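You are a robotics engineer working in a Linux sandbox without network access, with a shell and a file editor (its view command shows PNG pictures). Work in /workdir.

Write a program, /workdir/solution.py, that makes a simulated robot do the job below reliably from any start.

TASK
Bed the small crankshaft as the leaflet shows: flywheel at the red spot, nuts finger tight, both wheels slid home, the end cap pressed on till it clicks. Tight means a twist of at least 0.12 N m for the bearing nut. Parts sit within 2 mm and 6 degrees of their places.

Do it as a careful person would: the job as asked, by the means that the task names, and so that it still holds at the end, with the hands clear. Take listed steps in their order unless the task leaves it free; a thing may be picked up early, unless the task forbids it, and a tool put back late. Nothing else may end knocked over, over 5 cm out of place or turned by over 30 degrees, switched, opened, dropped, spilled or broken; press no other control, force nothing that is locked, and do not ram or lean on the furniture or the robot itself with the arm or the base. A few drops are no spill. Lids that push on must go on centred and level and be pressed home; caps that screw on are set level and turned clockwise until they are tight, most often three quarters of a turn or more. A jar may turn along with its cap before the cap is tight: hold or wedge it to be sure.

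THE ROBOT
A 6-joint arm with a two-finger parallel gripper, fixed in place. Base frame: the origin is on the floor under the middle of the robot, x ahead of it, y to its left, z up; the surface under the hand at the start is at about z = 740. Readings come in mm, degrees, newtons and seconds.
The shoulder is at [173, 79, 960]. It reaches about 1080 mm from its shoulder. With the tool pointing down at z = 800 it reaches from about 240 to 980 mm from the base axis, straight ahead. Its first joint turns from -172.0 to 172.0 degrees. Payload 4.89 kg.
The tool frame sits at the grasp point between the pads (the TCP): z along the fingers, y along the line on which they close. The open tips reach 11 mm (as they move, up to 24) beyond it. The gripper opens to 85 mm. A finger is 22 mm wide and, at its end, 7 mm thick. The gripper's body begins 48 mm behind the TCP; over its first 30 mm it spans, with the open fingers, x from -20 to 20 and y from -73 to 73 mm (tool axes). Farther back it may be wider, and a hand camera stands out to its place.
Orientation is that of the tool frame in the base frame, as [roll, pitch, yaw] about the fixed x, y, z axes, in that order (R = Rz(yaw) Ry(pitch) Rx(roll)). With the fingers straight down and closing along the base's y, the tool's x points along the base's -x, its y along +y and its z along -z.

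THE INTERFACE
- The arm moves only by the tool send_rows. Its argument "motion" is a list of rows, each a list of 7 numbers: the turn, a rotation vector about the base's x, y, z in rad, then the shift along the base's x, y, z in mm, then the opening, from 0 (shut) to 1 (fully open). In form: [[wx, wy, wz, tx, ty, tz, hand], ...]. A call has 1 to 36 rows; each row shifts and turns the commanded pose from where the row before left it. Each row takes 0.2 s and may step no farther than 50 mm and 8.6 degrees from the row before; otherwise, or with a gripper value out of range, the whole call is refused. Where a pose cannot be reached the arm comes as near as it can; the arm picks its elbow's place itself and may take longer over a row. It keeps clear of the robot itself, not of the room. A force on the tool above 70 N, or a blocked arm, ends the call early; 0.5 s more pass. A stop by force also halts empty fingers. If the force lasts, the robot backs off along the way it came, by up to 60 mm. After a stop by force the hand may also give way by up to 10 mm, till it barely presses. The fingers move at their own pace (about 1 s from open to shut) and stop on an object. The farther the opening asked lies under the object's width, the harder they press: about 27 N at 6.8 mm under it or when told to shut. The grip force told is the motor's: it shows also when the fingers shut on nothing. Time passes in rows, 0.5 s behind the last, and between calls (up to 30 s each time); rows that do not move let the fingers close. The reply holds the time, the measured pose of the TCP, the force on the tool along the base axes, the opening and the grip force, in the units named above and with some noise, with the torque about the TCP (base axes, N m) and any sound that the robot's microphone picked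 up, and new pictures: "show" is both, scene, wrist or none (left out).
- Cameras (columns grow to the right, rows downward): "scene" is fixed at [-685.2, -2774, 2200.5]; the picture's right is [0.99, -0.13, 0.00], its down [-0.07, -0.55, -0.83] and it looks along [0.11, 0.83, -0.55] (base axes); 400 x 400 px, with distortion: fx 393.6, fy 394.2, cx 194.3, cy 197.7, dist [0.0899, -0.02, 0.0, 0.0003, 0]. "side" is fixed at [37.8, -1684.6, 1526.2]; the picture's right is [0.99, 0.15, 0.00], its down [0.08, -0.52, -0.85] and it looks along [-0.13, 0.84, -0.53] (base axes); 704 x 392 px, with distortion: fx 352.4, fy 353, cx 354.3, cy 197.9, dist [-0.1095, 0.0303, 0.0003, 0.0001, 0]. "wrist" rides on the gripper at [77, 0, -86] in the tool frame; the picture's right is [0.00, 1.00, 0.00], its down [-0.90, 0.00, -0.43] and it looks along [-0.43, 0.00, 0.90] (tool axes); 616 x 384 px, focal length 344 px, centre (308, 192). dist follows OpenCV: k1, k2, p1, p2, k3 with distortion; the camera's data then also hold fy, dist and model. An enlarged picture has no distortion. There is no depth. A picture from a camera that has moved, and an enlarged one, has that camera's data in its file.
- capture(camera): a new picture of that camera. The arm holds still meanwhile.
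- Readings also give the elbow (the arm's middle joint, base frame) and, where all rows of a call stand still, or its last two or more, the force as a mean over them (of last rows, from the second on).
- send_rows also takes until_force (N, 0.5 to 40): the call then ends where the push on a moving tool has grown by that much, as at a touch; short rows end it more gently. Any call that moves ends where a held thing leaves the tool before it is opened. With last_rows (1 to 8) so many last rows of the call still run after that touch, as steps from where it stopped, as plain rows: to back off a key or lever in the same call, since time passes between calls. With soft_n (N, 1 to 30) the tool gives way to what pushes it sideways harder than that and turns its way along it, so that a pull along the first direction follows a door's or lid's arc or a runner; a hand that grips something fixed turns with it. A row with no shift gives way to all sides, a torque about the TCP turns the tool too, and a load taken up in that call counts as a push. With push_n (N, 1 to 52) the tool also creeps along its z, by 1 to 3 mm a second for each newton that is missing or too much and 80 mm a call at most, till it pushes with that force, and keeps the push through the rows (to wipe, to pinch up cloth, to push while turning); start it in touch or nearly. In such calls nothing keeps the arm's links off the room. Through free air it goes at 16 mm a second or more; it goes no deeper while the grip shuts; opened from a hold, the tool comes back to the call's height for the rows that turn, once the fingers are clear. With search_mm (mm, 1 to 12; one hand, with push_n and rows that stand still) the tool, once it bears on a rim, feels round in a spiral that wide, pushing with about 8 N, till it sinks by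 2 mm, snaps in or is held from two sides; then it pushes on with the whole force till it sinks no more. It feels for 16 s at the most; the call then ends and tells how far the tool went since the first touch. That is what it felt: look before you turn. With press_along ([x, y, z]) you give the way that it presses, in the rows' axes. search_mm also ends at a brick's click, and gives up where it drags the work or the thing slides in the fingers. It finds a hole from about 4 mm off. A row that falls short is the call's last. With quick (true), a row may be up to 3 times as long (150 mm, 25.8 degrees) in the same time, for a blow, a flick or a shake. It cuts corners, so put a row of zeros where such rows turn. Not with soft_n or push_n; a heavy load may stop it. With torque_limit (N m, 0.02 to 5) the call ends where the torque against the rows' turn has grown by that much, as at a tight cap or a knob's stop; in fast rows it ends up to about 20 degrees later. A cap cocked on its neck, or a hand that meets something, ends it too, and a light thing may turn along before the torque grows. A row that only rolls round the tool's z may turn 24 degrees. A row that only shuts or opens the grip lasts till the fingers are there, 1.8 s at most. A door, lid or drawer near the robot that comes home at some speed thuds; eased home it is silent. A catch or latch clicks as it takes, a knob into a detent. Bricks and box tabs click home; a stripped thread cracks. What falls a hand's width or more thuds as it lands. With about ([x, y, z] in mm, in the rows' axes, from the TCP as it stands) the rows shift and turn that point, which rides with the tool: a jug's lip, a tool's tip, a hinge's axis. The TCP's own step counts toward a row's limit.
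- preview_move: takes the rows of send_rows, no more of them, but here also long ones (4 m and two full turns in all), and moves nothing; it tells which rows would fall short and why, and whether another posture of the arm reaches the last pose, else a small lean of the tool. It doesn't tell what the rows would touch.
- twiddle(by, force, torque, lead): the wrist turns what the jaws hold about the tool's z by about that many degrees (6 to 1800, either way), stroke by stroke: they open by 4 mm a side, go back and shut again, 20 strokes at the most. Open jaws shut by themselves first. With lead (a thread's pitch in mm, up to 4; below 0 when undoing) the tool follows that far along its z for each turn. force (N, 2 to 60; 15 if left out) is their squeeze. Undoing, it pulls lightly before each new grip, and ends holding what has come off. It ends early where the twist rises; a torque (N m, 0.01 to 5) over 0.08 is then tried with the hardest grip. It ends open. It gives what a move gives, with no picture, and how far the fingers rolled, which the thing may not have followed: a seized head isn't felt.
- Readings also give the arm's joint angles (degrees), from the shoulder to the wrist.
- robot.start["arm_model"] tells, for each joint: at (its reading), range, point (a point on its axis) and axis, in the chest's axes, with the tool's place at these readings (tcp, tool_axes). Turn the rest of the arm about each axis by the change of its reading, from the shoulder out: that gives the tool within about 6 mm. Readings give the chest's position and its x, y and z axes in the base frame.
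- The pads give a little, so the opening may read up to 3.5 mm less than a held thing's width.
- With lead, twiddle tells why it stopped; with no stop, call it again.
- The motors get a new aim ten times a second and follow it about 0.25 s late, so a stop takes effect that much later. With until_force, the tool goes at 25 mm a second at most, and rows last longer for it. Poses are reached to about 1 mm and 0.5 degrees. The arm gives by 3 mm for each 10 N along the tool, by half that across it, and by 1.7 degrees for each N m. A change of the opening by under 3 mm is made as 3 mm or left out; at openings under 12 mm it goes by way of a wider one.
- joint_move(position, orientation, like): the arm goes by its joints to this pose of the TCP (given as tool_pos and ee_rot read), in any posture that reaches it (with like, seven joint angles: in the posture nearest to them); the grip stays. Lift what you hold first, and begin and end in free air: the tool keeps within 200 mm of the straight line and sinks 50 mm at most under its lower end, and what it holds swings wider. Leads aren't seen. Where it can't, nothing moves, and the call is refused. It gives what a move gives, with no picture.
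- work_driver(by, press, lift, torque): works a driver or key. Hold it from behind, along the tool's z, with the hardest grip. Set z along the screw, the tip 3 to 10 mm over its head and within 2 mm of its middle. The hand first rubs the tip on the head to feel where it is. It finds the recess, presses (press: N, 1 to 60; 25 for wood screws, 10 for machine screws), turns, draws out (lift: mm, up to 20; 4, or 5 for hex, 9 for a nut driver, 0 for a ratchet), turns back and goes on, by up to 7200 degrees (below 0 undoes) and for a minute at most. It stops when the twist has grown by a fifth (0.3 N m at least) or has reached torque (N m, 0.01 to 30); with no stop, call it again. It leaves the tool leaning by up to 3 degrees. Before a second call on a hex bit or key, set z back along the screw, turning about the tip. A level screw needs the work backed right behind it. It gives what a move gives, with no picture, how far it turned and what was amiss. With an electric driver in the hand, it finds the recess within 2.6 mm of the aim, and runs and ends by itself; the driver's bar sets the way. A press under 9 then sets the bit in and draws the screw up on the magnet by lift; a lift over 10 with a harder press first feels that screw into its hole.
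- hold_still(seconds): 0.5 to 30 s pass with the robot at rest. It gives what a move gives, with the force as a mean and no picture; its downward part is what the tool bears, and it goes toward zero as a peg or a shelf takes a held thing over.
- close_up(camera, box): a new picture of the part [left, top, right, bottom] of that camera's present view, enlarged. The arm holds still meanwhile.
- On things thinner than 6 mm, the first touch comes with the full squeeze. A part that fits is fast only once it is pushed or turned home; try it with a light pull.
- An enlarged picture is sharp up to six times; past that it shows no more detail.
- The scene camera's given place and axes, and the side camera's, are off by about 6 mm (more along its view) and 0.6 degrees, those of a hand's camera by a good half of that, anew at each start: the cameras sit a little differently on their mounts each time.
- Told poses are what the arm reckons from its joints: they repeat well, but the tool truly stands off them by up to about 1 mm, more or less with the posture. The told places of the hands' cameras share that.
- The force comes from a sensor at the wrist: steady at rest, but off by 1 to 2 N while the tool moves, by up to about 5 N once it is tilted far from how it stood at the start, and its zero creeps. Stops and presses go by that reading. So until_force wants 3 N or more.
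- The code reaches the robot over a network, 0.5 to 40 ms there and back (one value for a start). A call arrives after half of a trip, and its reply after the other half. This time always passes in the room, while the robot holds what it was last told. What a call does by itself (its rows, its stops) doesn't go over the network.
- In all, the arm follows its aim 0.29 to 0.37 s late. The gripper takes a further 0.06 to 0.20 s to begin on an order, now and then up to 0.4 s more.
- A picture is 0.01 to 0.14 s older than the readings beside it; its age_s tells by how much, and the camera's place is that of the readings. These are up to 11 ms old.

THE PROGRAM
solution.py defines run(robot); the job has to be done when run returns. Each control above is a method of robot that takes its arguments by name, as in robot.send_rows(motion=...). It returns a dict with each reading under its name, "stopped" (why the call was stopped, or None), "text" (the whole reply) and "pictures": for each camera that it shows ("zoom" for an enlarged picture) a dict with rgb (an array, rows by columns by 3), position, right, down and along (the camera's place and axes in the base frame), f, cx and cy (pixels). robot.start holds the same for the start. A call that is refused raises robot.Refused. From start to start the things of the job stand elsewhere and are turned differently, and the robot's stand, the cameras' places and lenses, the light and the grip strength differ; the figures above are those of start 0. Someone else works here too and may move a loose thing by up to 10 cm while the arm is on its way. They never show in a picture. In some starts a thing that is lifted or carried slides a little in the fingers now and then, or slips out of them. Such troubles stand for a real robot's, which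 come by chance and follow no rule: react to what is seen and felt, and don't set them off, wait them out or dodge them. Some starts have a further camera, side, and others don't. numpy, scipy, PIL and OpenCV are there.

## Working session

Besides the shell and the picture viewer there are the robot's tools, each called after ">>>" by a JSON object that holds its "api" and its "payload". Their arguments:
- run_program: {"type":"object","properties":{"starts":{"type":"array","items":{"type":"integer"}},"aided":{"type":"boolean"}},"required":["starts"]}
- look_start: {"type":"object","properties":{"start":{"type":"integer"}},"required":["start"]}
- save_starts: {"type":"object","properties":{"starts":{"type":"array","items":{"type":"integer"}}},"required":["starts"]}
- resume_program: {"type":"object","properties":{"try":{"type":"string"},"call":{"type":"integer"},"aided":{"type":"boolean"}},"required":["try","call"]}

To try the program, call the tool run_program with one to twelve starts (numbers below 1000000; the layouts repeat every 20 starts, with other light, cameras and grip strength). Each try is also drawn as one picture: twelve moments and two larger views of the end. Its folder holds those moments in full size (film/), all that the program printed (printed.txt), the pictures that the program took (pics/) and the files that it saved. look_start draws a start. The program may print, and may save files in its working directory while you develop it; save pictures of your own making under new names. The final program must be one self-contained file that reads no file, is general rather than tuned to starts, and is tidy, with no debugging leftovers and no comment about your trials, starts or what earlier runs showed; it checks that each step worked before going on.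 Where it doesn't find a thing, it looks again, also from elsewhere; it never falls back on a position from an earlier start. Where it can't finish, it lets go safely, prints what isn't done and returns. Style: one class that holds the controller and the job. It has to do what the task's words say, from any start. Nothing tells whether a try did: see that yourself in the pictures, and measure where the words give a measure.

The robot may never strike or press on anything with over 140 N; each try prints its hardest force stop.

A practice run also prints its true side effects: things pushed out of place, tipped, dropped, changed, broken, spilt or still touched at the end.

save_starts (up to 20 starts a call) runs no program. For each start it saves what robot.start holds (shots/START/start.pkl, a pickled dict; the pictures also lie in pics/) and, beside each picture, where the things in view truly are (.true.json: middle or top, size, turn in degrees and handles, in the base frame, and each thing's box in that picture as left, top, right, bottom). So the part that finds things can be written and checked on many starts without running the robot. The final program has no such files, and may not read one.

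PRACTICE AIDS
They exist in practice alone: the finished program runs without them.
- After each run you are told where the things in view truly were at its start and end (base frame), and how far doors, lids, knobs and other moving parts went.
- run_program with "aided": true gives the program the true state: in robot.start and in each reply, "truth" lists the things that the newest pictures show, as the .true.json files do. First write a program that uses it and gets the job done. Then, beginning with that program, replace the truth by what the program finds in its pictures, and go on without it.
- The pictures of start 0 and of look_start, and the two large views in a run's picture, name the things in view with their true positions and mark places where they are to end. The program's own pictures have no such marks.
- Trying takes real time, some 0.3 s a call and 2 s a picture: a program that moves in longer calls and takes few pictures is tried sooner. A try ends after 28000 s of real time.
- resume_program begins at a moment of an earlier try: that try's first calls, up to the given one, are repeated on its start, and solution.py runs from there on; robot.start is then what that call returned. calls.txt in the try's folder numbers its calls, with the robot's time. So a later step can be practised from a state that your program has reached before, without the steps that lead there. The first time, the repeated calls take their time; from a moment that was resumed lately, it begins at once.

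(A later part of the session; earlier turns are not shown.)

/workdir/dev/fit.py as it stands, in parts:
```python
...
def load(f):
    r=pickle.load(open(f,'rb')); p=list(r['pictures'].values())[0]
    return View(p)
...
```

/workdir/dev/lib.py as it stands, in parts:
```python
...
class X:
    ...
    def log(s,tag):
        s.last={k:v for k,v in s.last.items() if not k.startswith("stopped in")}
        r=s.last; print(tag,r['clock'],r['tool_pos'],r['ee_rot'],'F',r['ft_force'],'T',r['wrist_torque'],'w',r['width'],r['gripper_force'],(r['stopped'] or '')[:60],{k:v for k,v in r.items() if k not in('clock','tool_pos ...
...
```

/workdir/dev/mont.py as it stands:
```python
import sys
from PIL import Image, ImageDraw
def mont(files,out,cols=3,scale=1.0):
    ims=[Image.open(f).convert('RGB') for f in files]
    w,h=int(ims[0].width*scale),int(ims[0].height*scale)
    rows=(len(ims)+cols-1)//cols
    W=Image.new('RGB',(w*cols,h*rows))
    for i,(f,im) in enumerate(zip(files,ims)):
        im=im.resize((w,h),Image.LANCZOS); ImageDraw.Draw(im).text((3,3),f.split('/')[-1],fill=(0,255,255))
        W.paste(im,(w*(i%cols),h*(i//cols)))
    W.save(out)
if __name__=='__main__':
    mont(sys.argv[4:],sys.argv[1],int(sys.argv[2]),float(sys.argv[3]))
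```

View /workdir/dev/a.png

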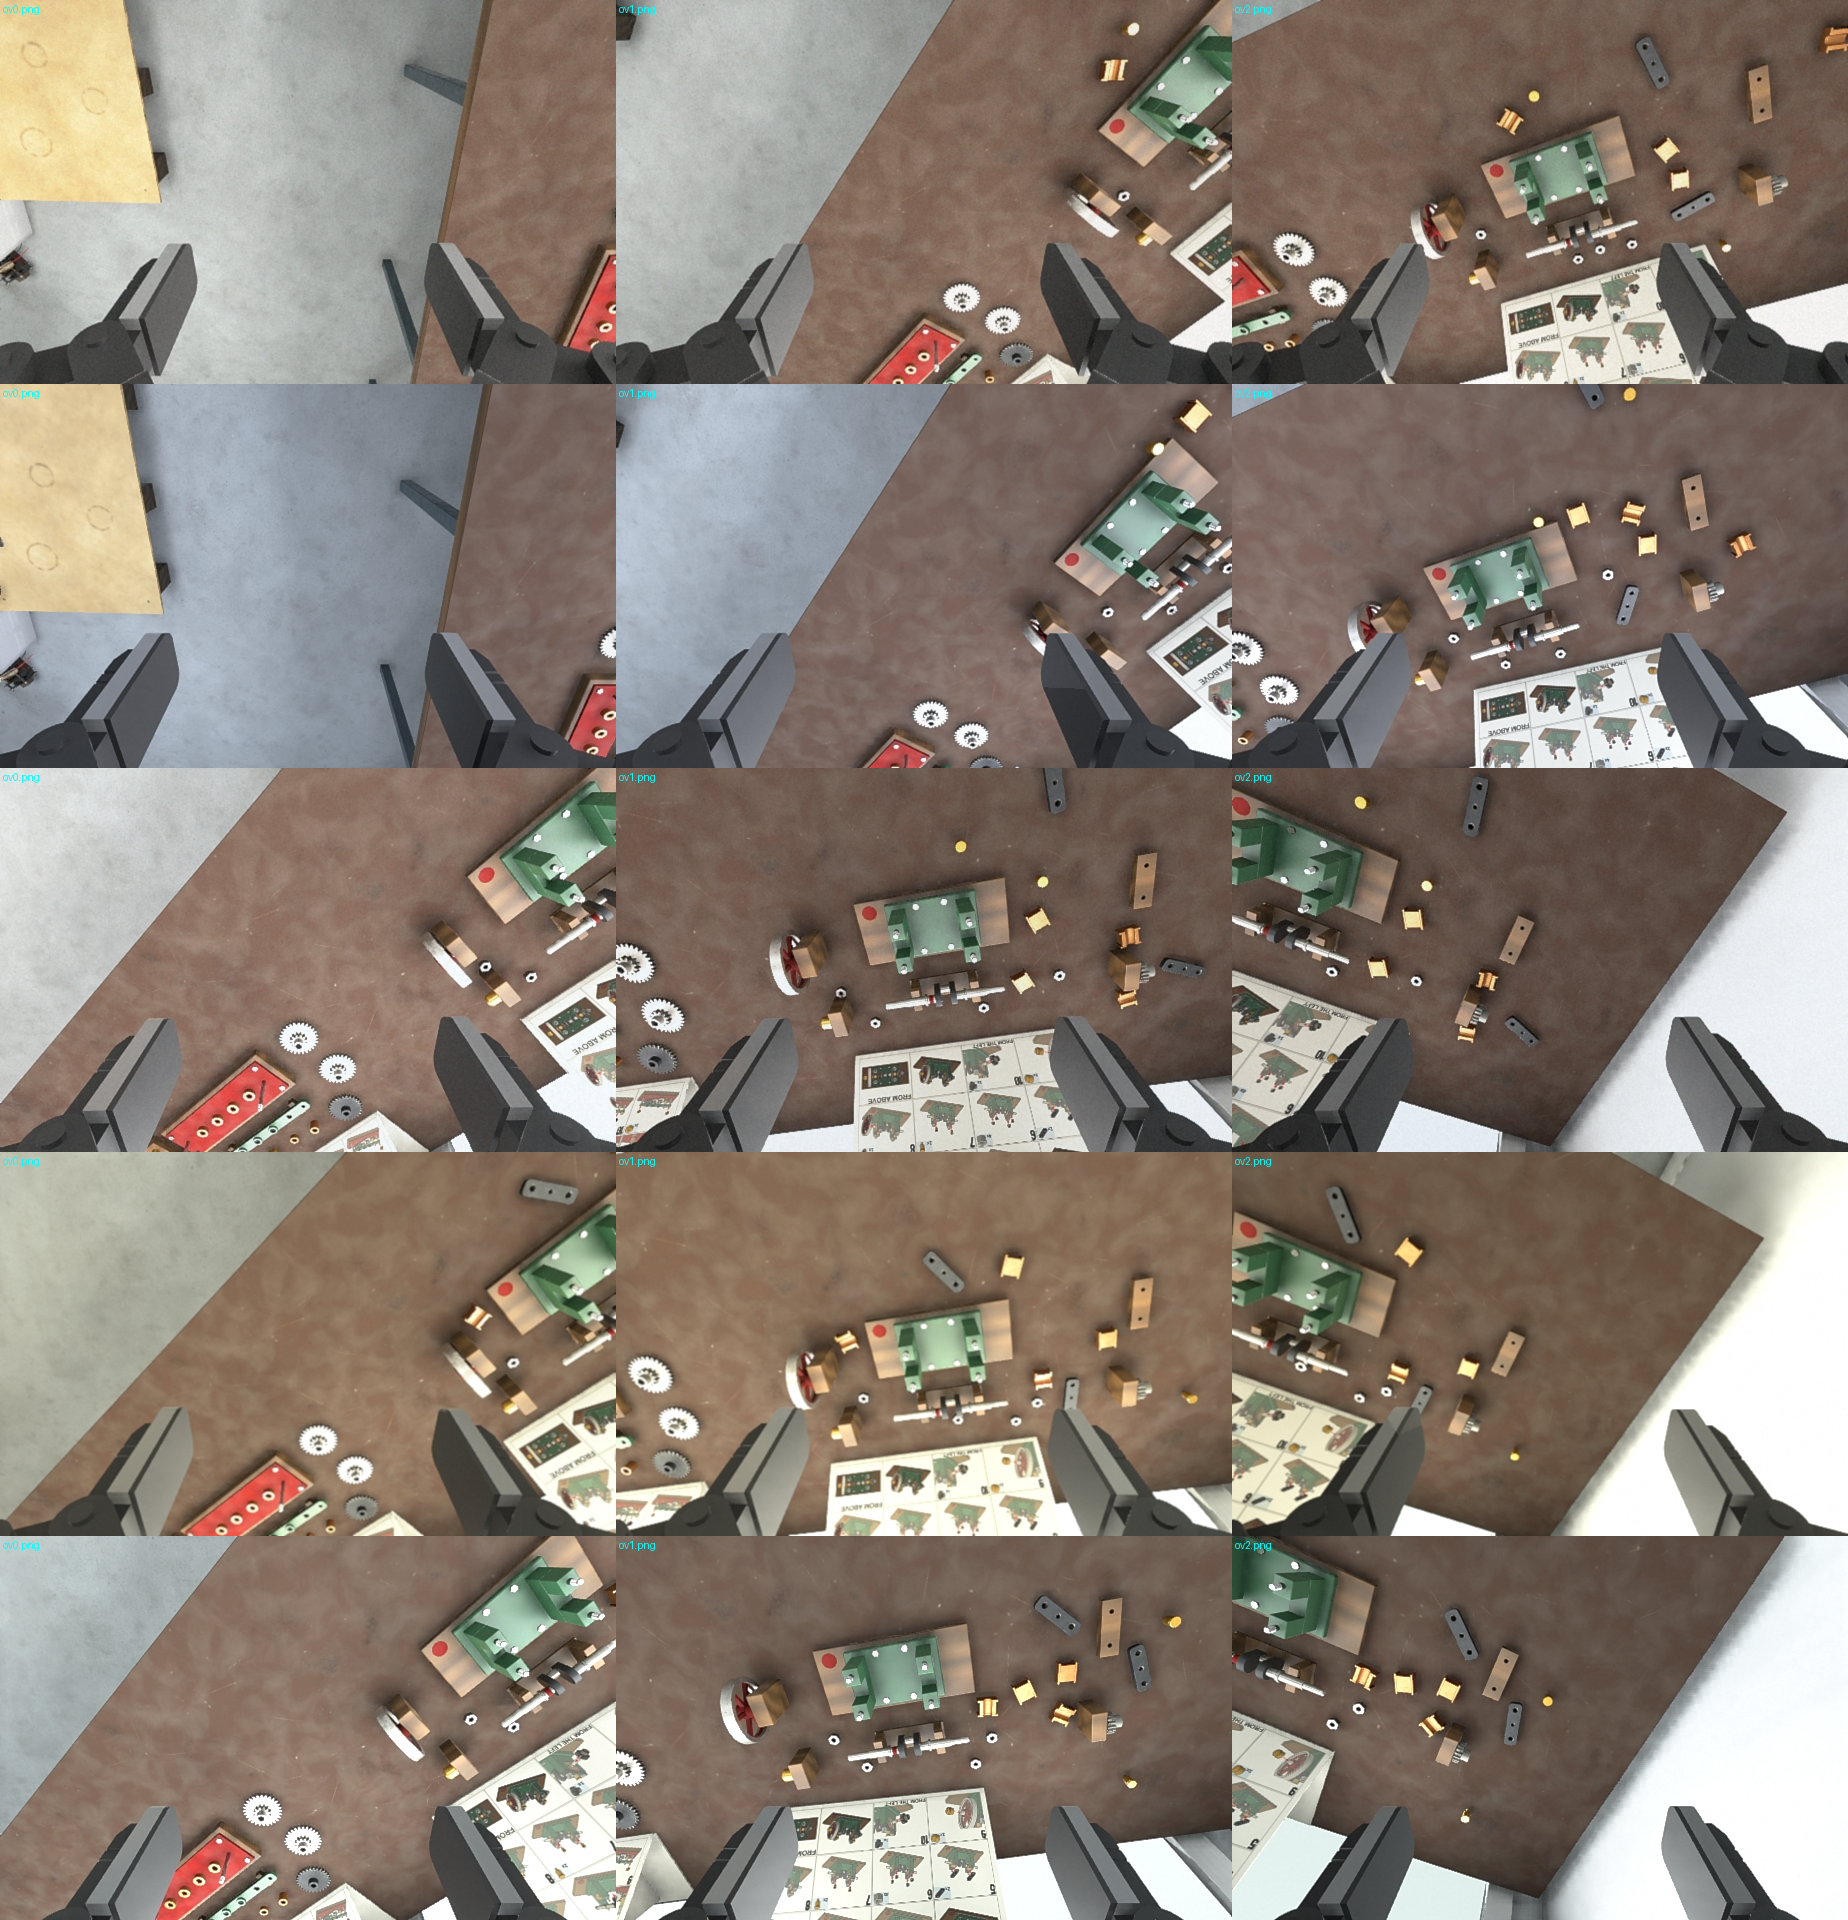

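View /workdir/dev/b.png

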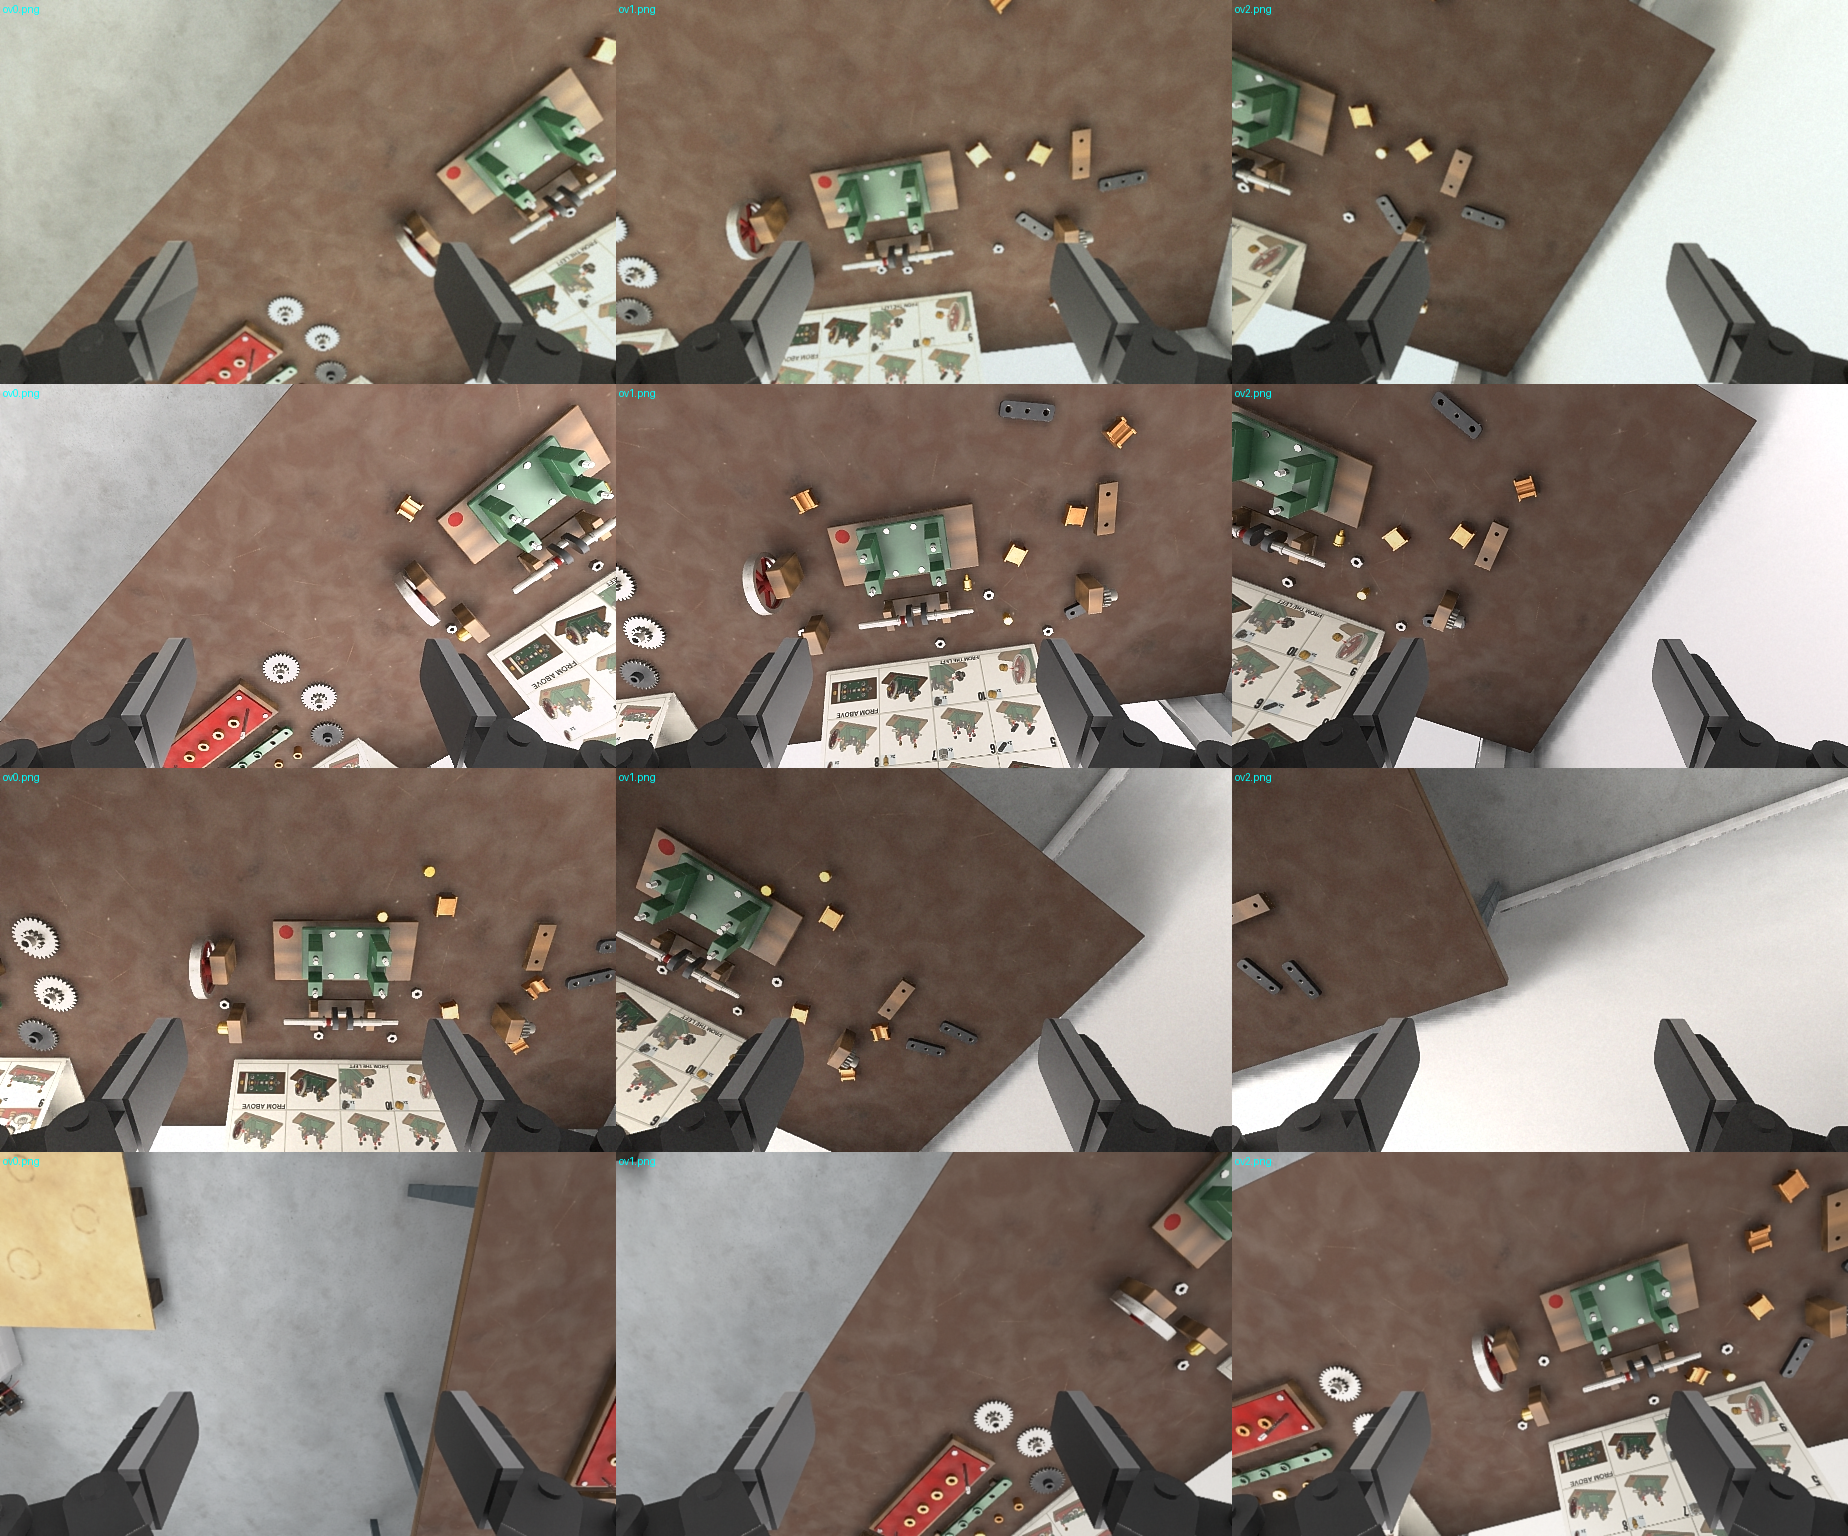

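```bash
cd /workdir; df -h . | tail -1; ls runs/013_start0/pics | head -5; cat runs/013_start0/pics/$(ls runs/013_start0/pics | grep json | sed -n 6p); head -8 runs/013_start0/calls.txt; ls runs/005_start1/*.pkl | xargs -n1 basename | tr '\n' ' '
python - <<'E'
import pickle,numpy as np,glob
from PIL import Image
for i in range(20):
    s=pickle.load(open(f'shots/{i}/start.pkl','rb')); p=s['pictures']['wrist']
    print(i,s['tool_pos'],s['ee_rot'],s['chest position'],round(p['f']),p['cx'],p['cy'],p['rgb'].shape,s['joint angles'],[k for k in p if k not in('rgb','position','right','down','along','f','cx','cy')])
r=pickle.load(open('runs/013_start0/ov0.pkl','rb')); a=r['pictures']['wrist']['rgb']
f=sorted(glob.glob('runs/013_start0/pics/*wrist*.png')); print(f[:3]); 
for g in f[:3]: print(np.abs(np.array(Image.open(g).convert('RGB')).astype(int)-a).max())
print(s['arm_model'])
E
```

```text
/dev/vda        252G  1.8G   80G   3% /
000_scene.json
000_scene.png
000_side.json
000_side.png
000_wrist.json
{"position": [384.5, 179.4, 1285.2], "right": [-0.4265, 0.9045, 0.0016], "down": [0.8185, 0.3852, 0.4261], "along": [0.3849, 0.1831, -0.9047], "f": 344.0, "cx": 308.0, "cy": 192.0, "age_s": 0.039}1 1.3 s send_rows
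2 3.6 s send_rows
3 3.6 s capture
4 6.4 s send_rows
5 6.4 s capture
6 9.2 s send_rows
7 9.2 s capture
8 12.3 s send_rows
base0.pkl base1.pkl base2.pkl base3.pkl base4.pkl base5.pkl base6.pkl base7.pkl base8.pkl base9.pkl cap0.pkl cap1.pkl cap2.pkl cap3.pkl crank0.pkl crank1.pkl crank2.pkl crank3.pkl fly0.pkl fly1.pkl fly2.pkl fly3.pkl hbd0.pkl hbd1.pkl hbd2.pkl hbu0.pkl hbu1.pkl hbu2.pkl keep0.pkl keep1.pkl keep2.pkl nut0.pkl nut1.pkl nut2.pkl oil0.pkl oil1.pkl oil2.pkl pin0.pkl pin1.pkl pin2.pkl pin3.pkl 0 [486.9, -377.1, 1047.5] [-180.0, 0.0, 180.0] [-0.1, 0.2, 960.0] 344 308.0 192.0 (384, 616, 3) [-55.1, 9.7, 0.0, 93.5, 103.2, 90.0, -55.1] ['age_s']
1 [560.3, 22.4, 1079.7] [180.0, 0.0, -180.0] [0.1, -0.1, 960.1] 344 308.0 192.0 (384, 616, 3) [-12.9, -0.6, 0.0, 99.9, 99.3, 90.0, -12.9] ['age_s']
2 [560.2, -19.1, 1080.1] [-180.0, 0.0, 180.0] [-0.1, -0.1, 960.1] 344 308.0 192.0 (384, 616, 3) [-17.7, -0.6, 0.0, 99.9, 99.3, 90.0, -17.7] ['age_s']
3 [604.7, 195.3, 1065.5] [180.0, 0.0, 180.0] [-0.0, 0.0, 960.0] 344 308.0 192.0 (384, 616, 3) [6.3, 10.5, 0.0, 89.9, 100.4, 90.0, 6.3] ['age_s']
4 [383.4, 211.1, 1101.4] [-180.0, 0.1, -180.0] [-0.1, -0.2, 959.9] 344 308.0 192.0 (384, 616, 3) [12.8, -17.8, 0.0, 110.9, 93.2, 90.0, 12.8] ['age_s']
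5 [279.8, -358.0, 1027.9] [179.9, 0.0, 179.9] [-0.0, 0.1, 960.2] 344 308.0 192.0 (384, 616, 3) [-77.0, -10.6, 0.0, 116.6, 105.9, 90.0, -76.9] ['age_s']
6 [525.6, 194.5, 1084.5] [180.0, -0.1, -180.0] [-0.0, -0.0, 959.9] 344 308.0 192.0 (384, 616, 3) [7.3, -0.1, 0.0, 98.7, 98.5, 90.0, 7.3] ['age_s']
7 [407.1, -200.0, 1035.5] [-179.8, -0.1, -179.9] [-0.1, 0.0, 960.0] 344 308.0 192.0 (384, 616, 3) [-49.4, -14.0, 0.0, 118.0, 104.1, 90.2, -49.4] ['age_s']
8 [536.9, 161.5, 1067.1] [179.8, -0.1, -179.9] [0.2, 0.0, 960.0] 344 308.0 192.0 (384, 616, 3) [3.1, 0.1, 0.0, 101.1, 101.0, 89.8, 3.1] ['age_s']
9 [157.9, -604.3, 1029.3] [-179.9, 0.1, 180.0] [0.0, -0.1, 960.0] 344 308.0 192.0 (384, 616, 3) [-93.5, 16.0, 0.0, 88.4, 104.5, 89.9, -93.5] ['age_s']
10 [552.2, 94.8, 1049.7] [-180.0, 0.0, 180.0] [-0.1, -0.0, 960.1] 344 308.0 192.0 (384, 616, 3) [-4.6, 0.3, 0.0, 103.4, 103.8, 90.0, -4.6] ['age_s']
11 [558.8, 264.8, 1051.7] [180.0, 0.1, 180.0] [0.0, -0.3, 960.0] 344 308.0 192.0 (384, 616, 3) [14.2, 8.9, 0.0, 93.8, 102.8, 90.0, 14.2] ['age_s']
12 [234.4, -421.5, 1115.7] [180.0, 0.0, -179.9] [-0.0, -0.0, 959.9] 344 308.0 192.0 (384, 616, 3) [-84.6, -7.4, 0.0, 100.9, 93.4, 90.0, -84.7] ['age_s']
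13 [188.5, -504.2, 1129.3] [180.0, 0.0, 180.0] [-0.2, -0.1, 960.0] 344 308.0 192.0 (384, 616, 3) [-90.6, 1.5, 0.0, 90.5, 92.0, 90.0, -90.6] ['age_s']
14 [601.8, -198.9, 1053.5] [180.0, 0.0, -179.9] [0.1, -0.0, 960.1] 344 308.0 192.0 (384, 616, 3) [-33.6, 10.6, 0.0, 91.5, 102.1, 90.0, -33.7] ['age_s']
15 [470.5, 279.6, 1078.2] [-180.0, 0.0, -180.0] [0.2, -0.0, 960.0] 344 308.0 192.0 (384, 616, 3) [18.6, -1.2, 0.0, 100.7, 99.6, 90.0, 18.6] ['age_s']
16 [517.1, 51.3, 1122.2] [179.9, 0.2, -179.9] [0.1, -0.0, 960.1] 344 308.0 192.0 (384, 616, 3) [-10.6, -7.1, 0.0, 99.7, 92.8, 89.9, -10.6] ['age_s']
17 [496.5, -174.7, 1121.2] [180.0, 0.0, 179.9] [0.1, -0.0, 960.0] 344 308.0 192.0 (384, 616, 3) [-38.4, -5.5, 0.0, 98.4, 92.9, 90.0, -38.3] ['age_s']
18 [445.8, 274.3, 1112.0] [179.9, 0.1, 179.9] [-0.2, 0.1, 959.8] 344 308.0 192.0 (384, 616, 3) [19.0, -5.1, 0.0, 99.4, 94.5, 90.0, 19.1] ['age_s']
19 [392.3, 276.0, 1062.3] [-180.0, -0.1, 180.0] [-0.0, -0.1, 959.9] 344 308.0 192.0 (384, 616, 3) [21.6, -10.0, 0.0, 110.9, 100.8, 89.9, 21.5] ['age_s']
['runs/013_start0/pics/000_wrist.png', 'runs/013_start0/pics/003_wrist.png', 'runs/013_start0/pics/006_wrist.png']
242
0
255
{'at': [21.57, -10.02, 0.0, 110.89, 100.79, 89.92, 21.55], 'range': [[-170.0, 170.0], [-95.0, 112.0], [0.0, 0.0], [2.0, 164.0], [-66.0, 273.0], [-170.0, 170.0], [-175.0, 175.0]], 'point': [[60.0, 0.0, 0.0], [9.3, 128.3, 0.0], [9.3, 128.3, 0.0], [-11.4, -20.7, 418.5], [346.6, 120.9, 344.6], [299.9, 239.0, 344.6], [392.8, 275.8, 244.5]], 'axis': [[0.0, 0.0, 1.0], [-0.3677, 0.9299, 0.0], [0.0, 0.0, 0.0], [-0.3677, 0.9299, 0.0], [0.3677, -0.9299, 0.0], [-0.9299, -0.3677, 0.0013], [-0.0017, 0.0007, -1.0]], 'slides': [False, False, False, False, False, False, False], 'tcp': [392.5, 275.9, 102.4], 'tool_axes': [[-1.0, -0.0004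, 0.0017], [-0.0004, 1.0, 0.0007], [-0.0017, 0.0007, -1.0]]}
```

```bash
cd /workdir; python dev/mont.py dev/a.png 4 0.8 runs/005_start1/{oil,nut,hbu,hbd,cap,pin,fly,crank}?.png 2>&1 | tail -1
```

```text
(no output)
```

View /workdir/dev/a.png

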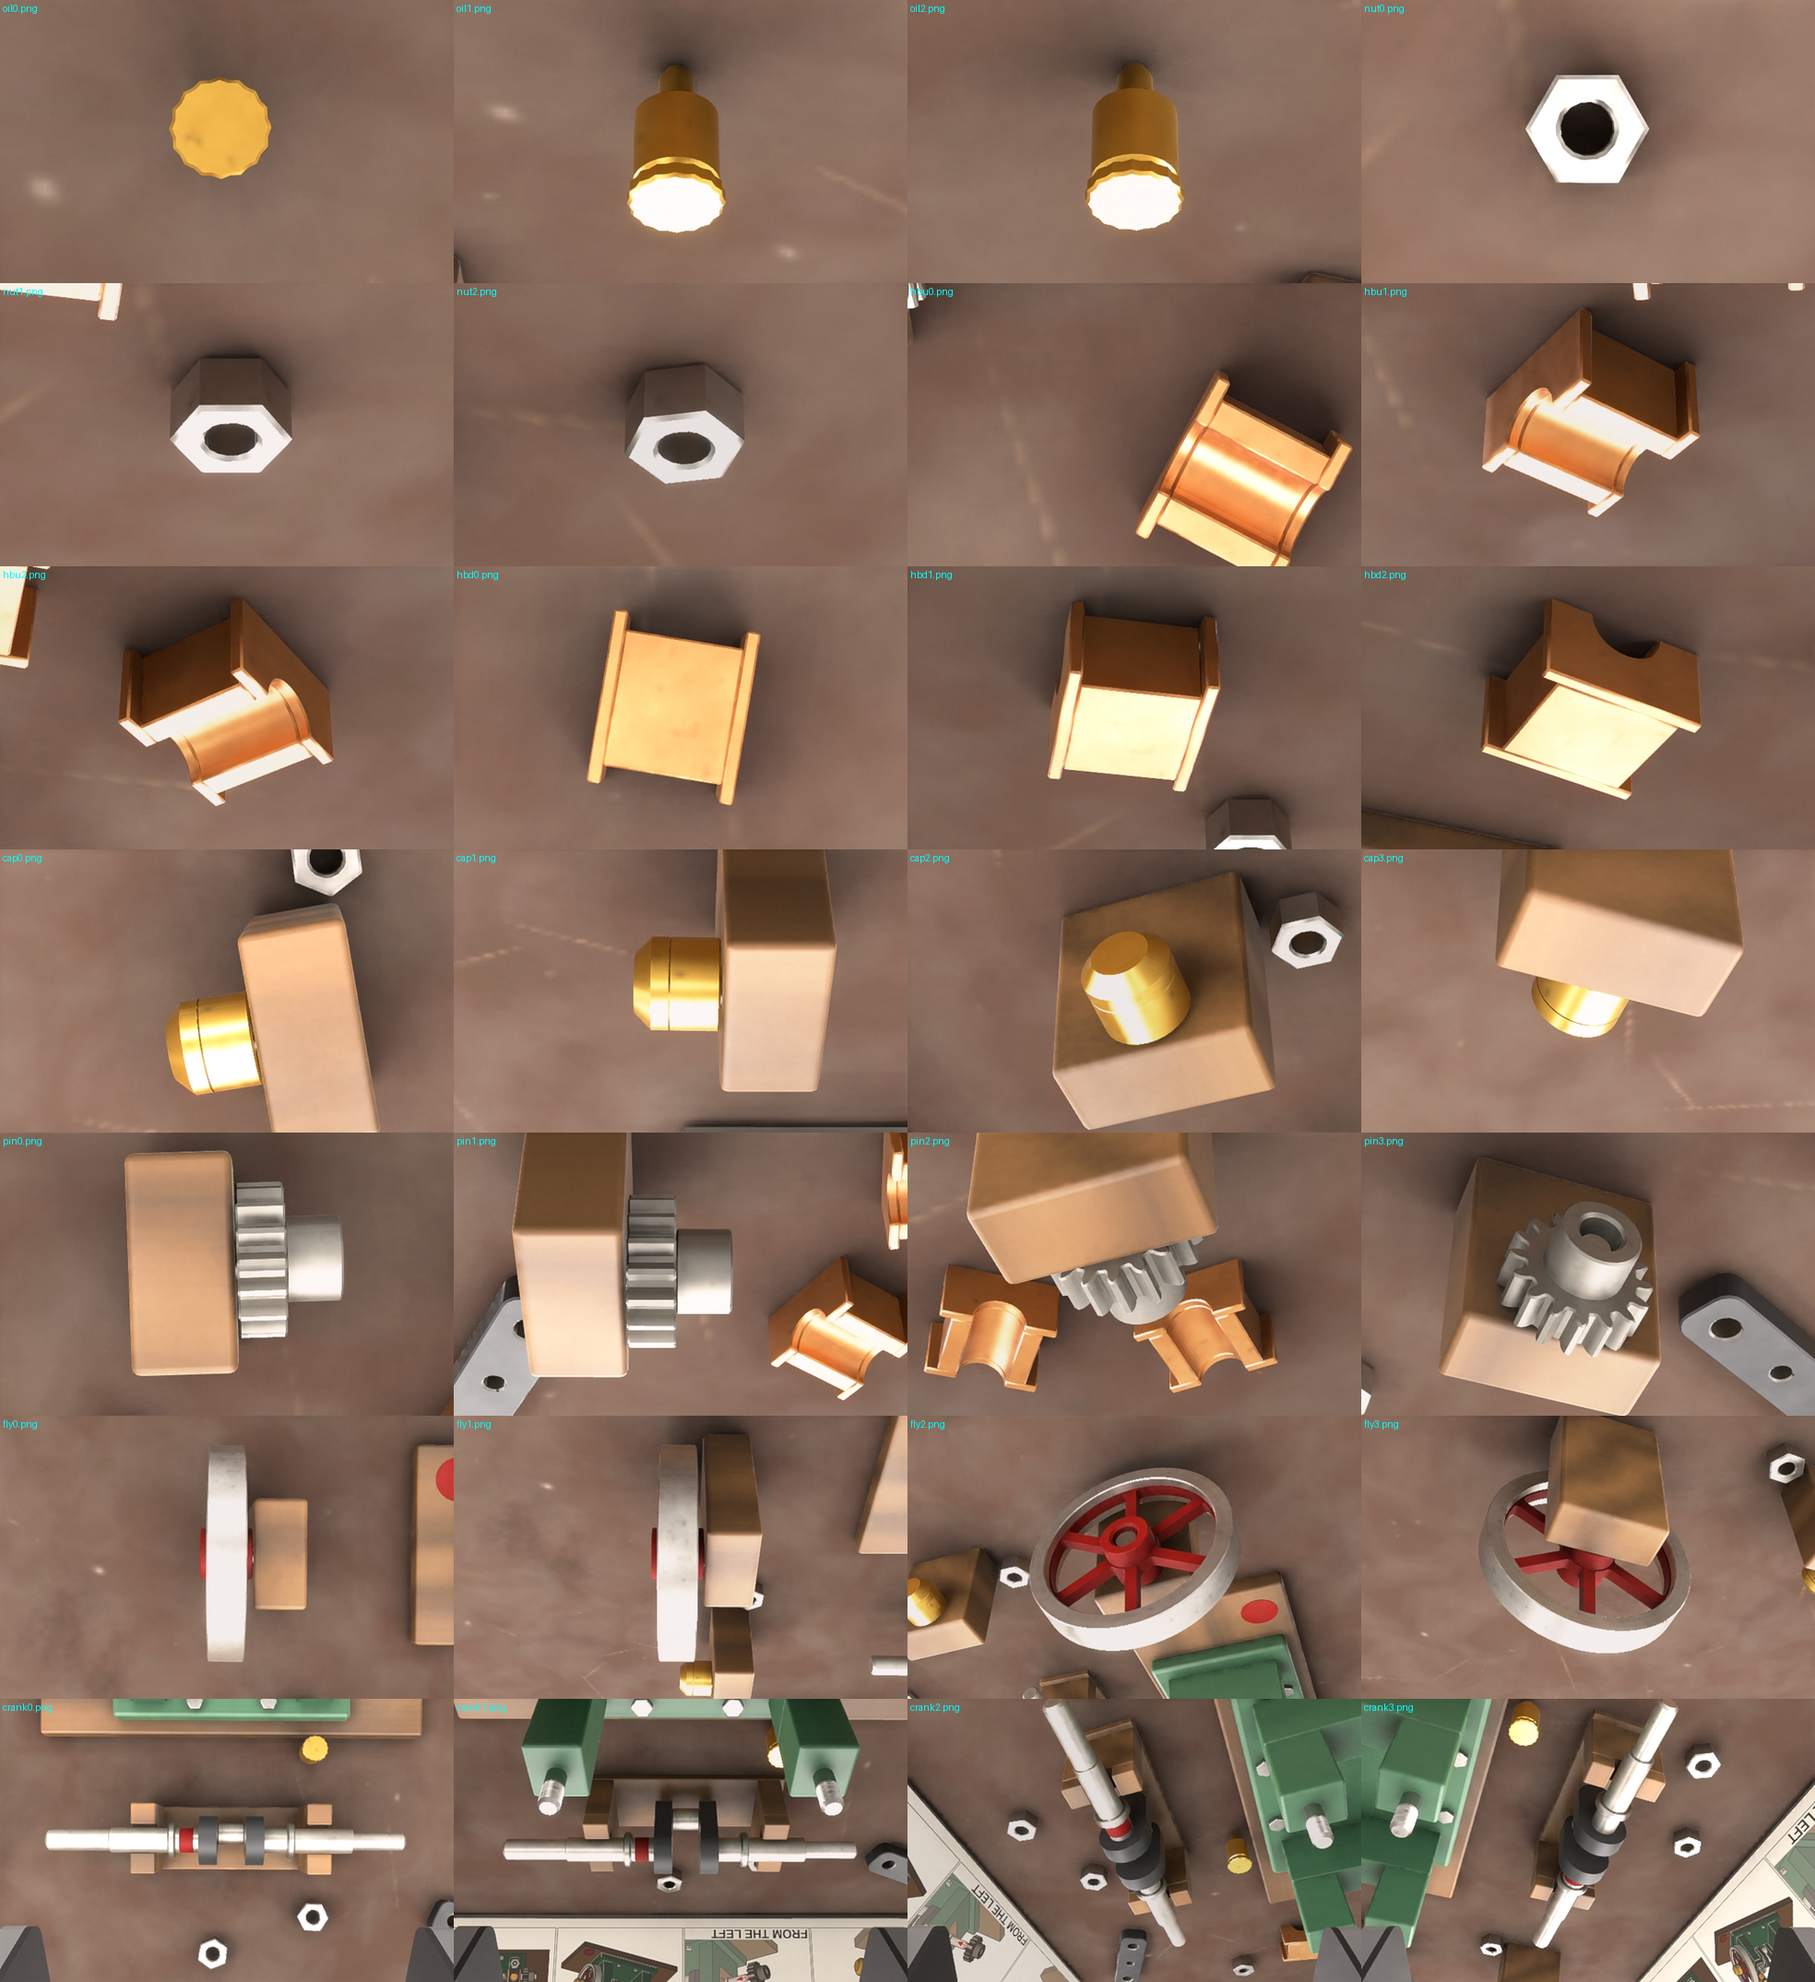

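```bash
cd /workdir; cat > dev/t5.py <<'E'
import cv2,numpy as np
fs=['013_start0/sv3','013_start7/sv3','013_start9/sv3','013_start2/ov2','013_start3/ov2','013_start5/ov1']
rows=[]
for f in fs:
    rgb=cv2.imread(f'runs/{f}.png')[...,::-1]
    L=np.log(cv2.GaussianBlur(rgb.astype(np.float32),(0,0),1.0)+8)
    F=np.stack([L.mean(2),L[...,0]-L[...,2],L[...,1]-(L[...,0]+L[...,2])/2],-1)
    m=np.median(F[:230].reshape(-1,3),0); print(f,m,np.exp(m[0]))
    F-=m
    g=lambda a,s:cv2.applyColorMap(np.clip(128+a/s*128,0,255).astype(np.uint8),cv2.COLORMAP_JET)
    rows.append(np.hstack([g(F[...,0],1),g(F[...,1],.5),g(F[...,2],.15)])[:320])
cv2.imwrite('dev/a.png',np.vstack(rows))
E
python dev/t5.py
```

```text
013_start0/sv3 [ 4.751286    0.3262303  -0.00500274] 115.73303
013_start7/sv3 [4.638944   0.36608577 0.00634098] 103.435074
013_start9/sv3 [ 4.5767584   0.35454226 -0.02882552] 97.1988
013_start2/ov2 [ 4.6360598   0.32977796 -0.02360535] 103.13717
013_start3/ov2 [ 4.685217    0.22368002 -0.04297161] 108.33376
013_start5/ov1 [4.7797213  0.3994882  0.00854921] 119.071144
```

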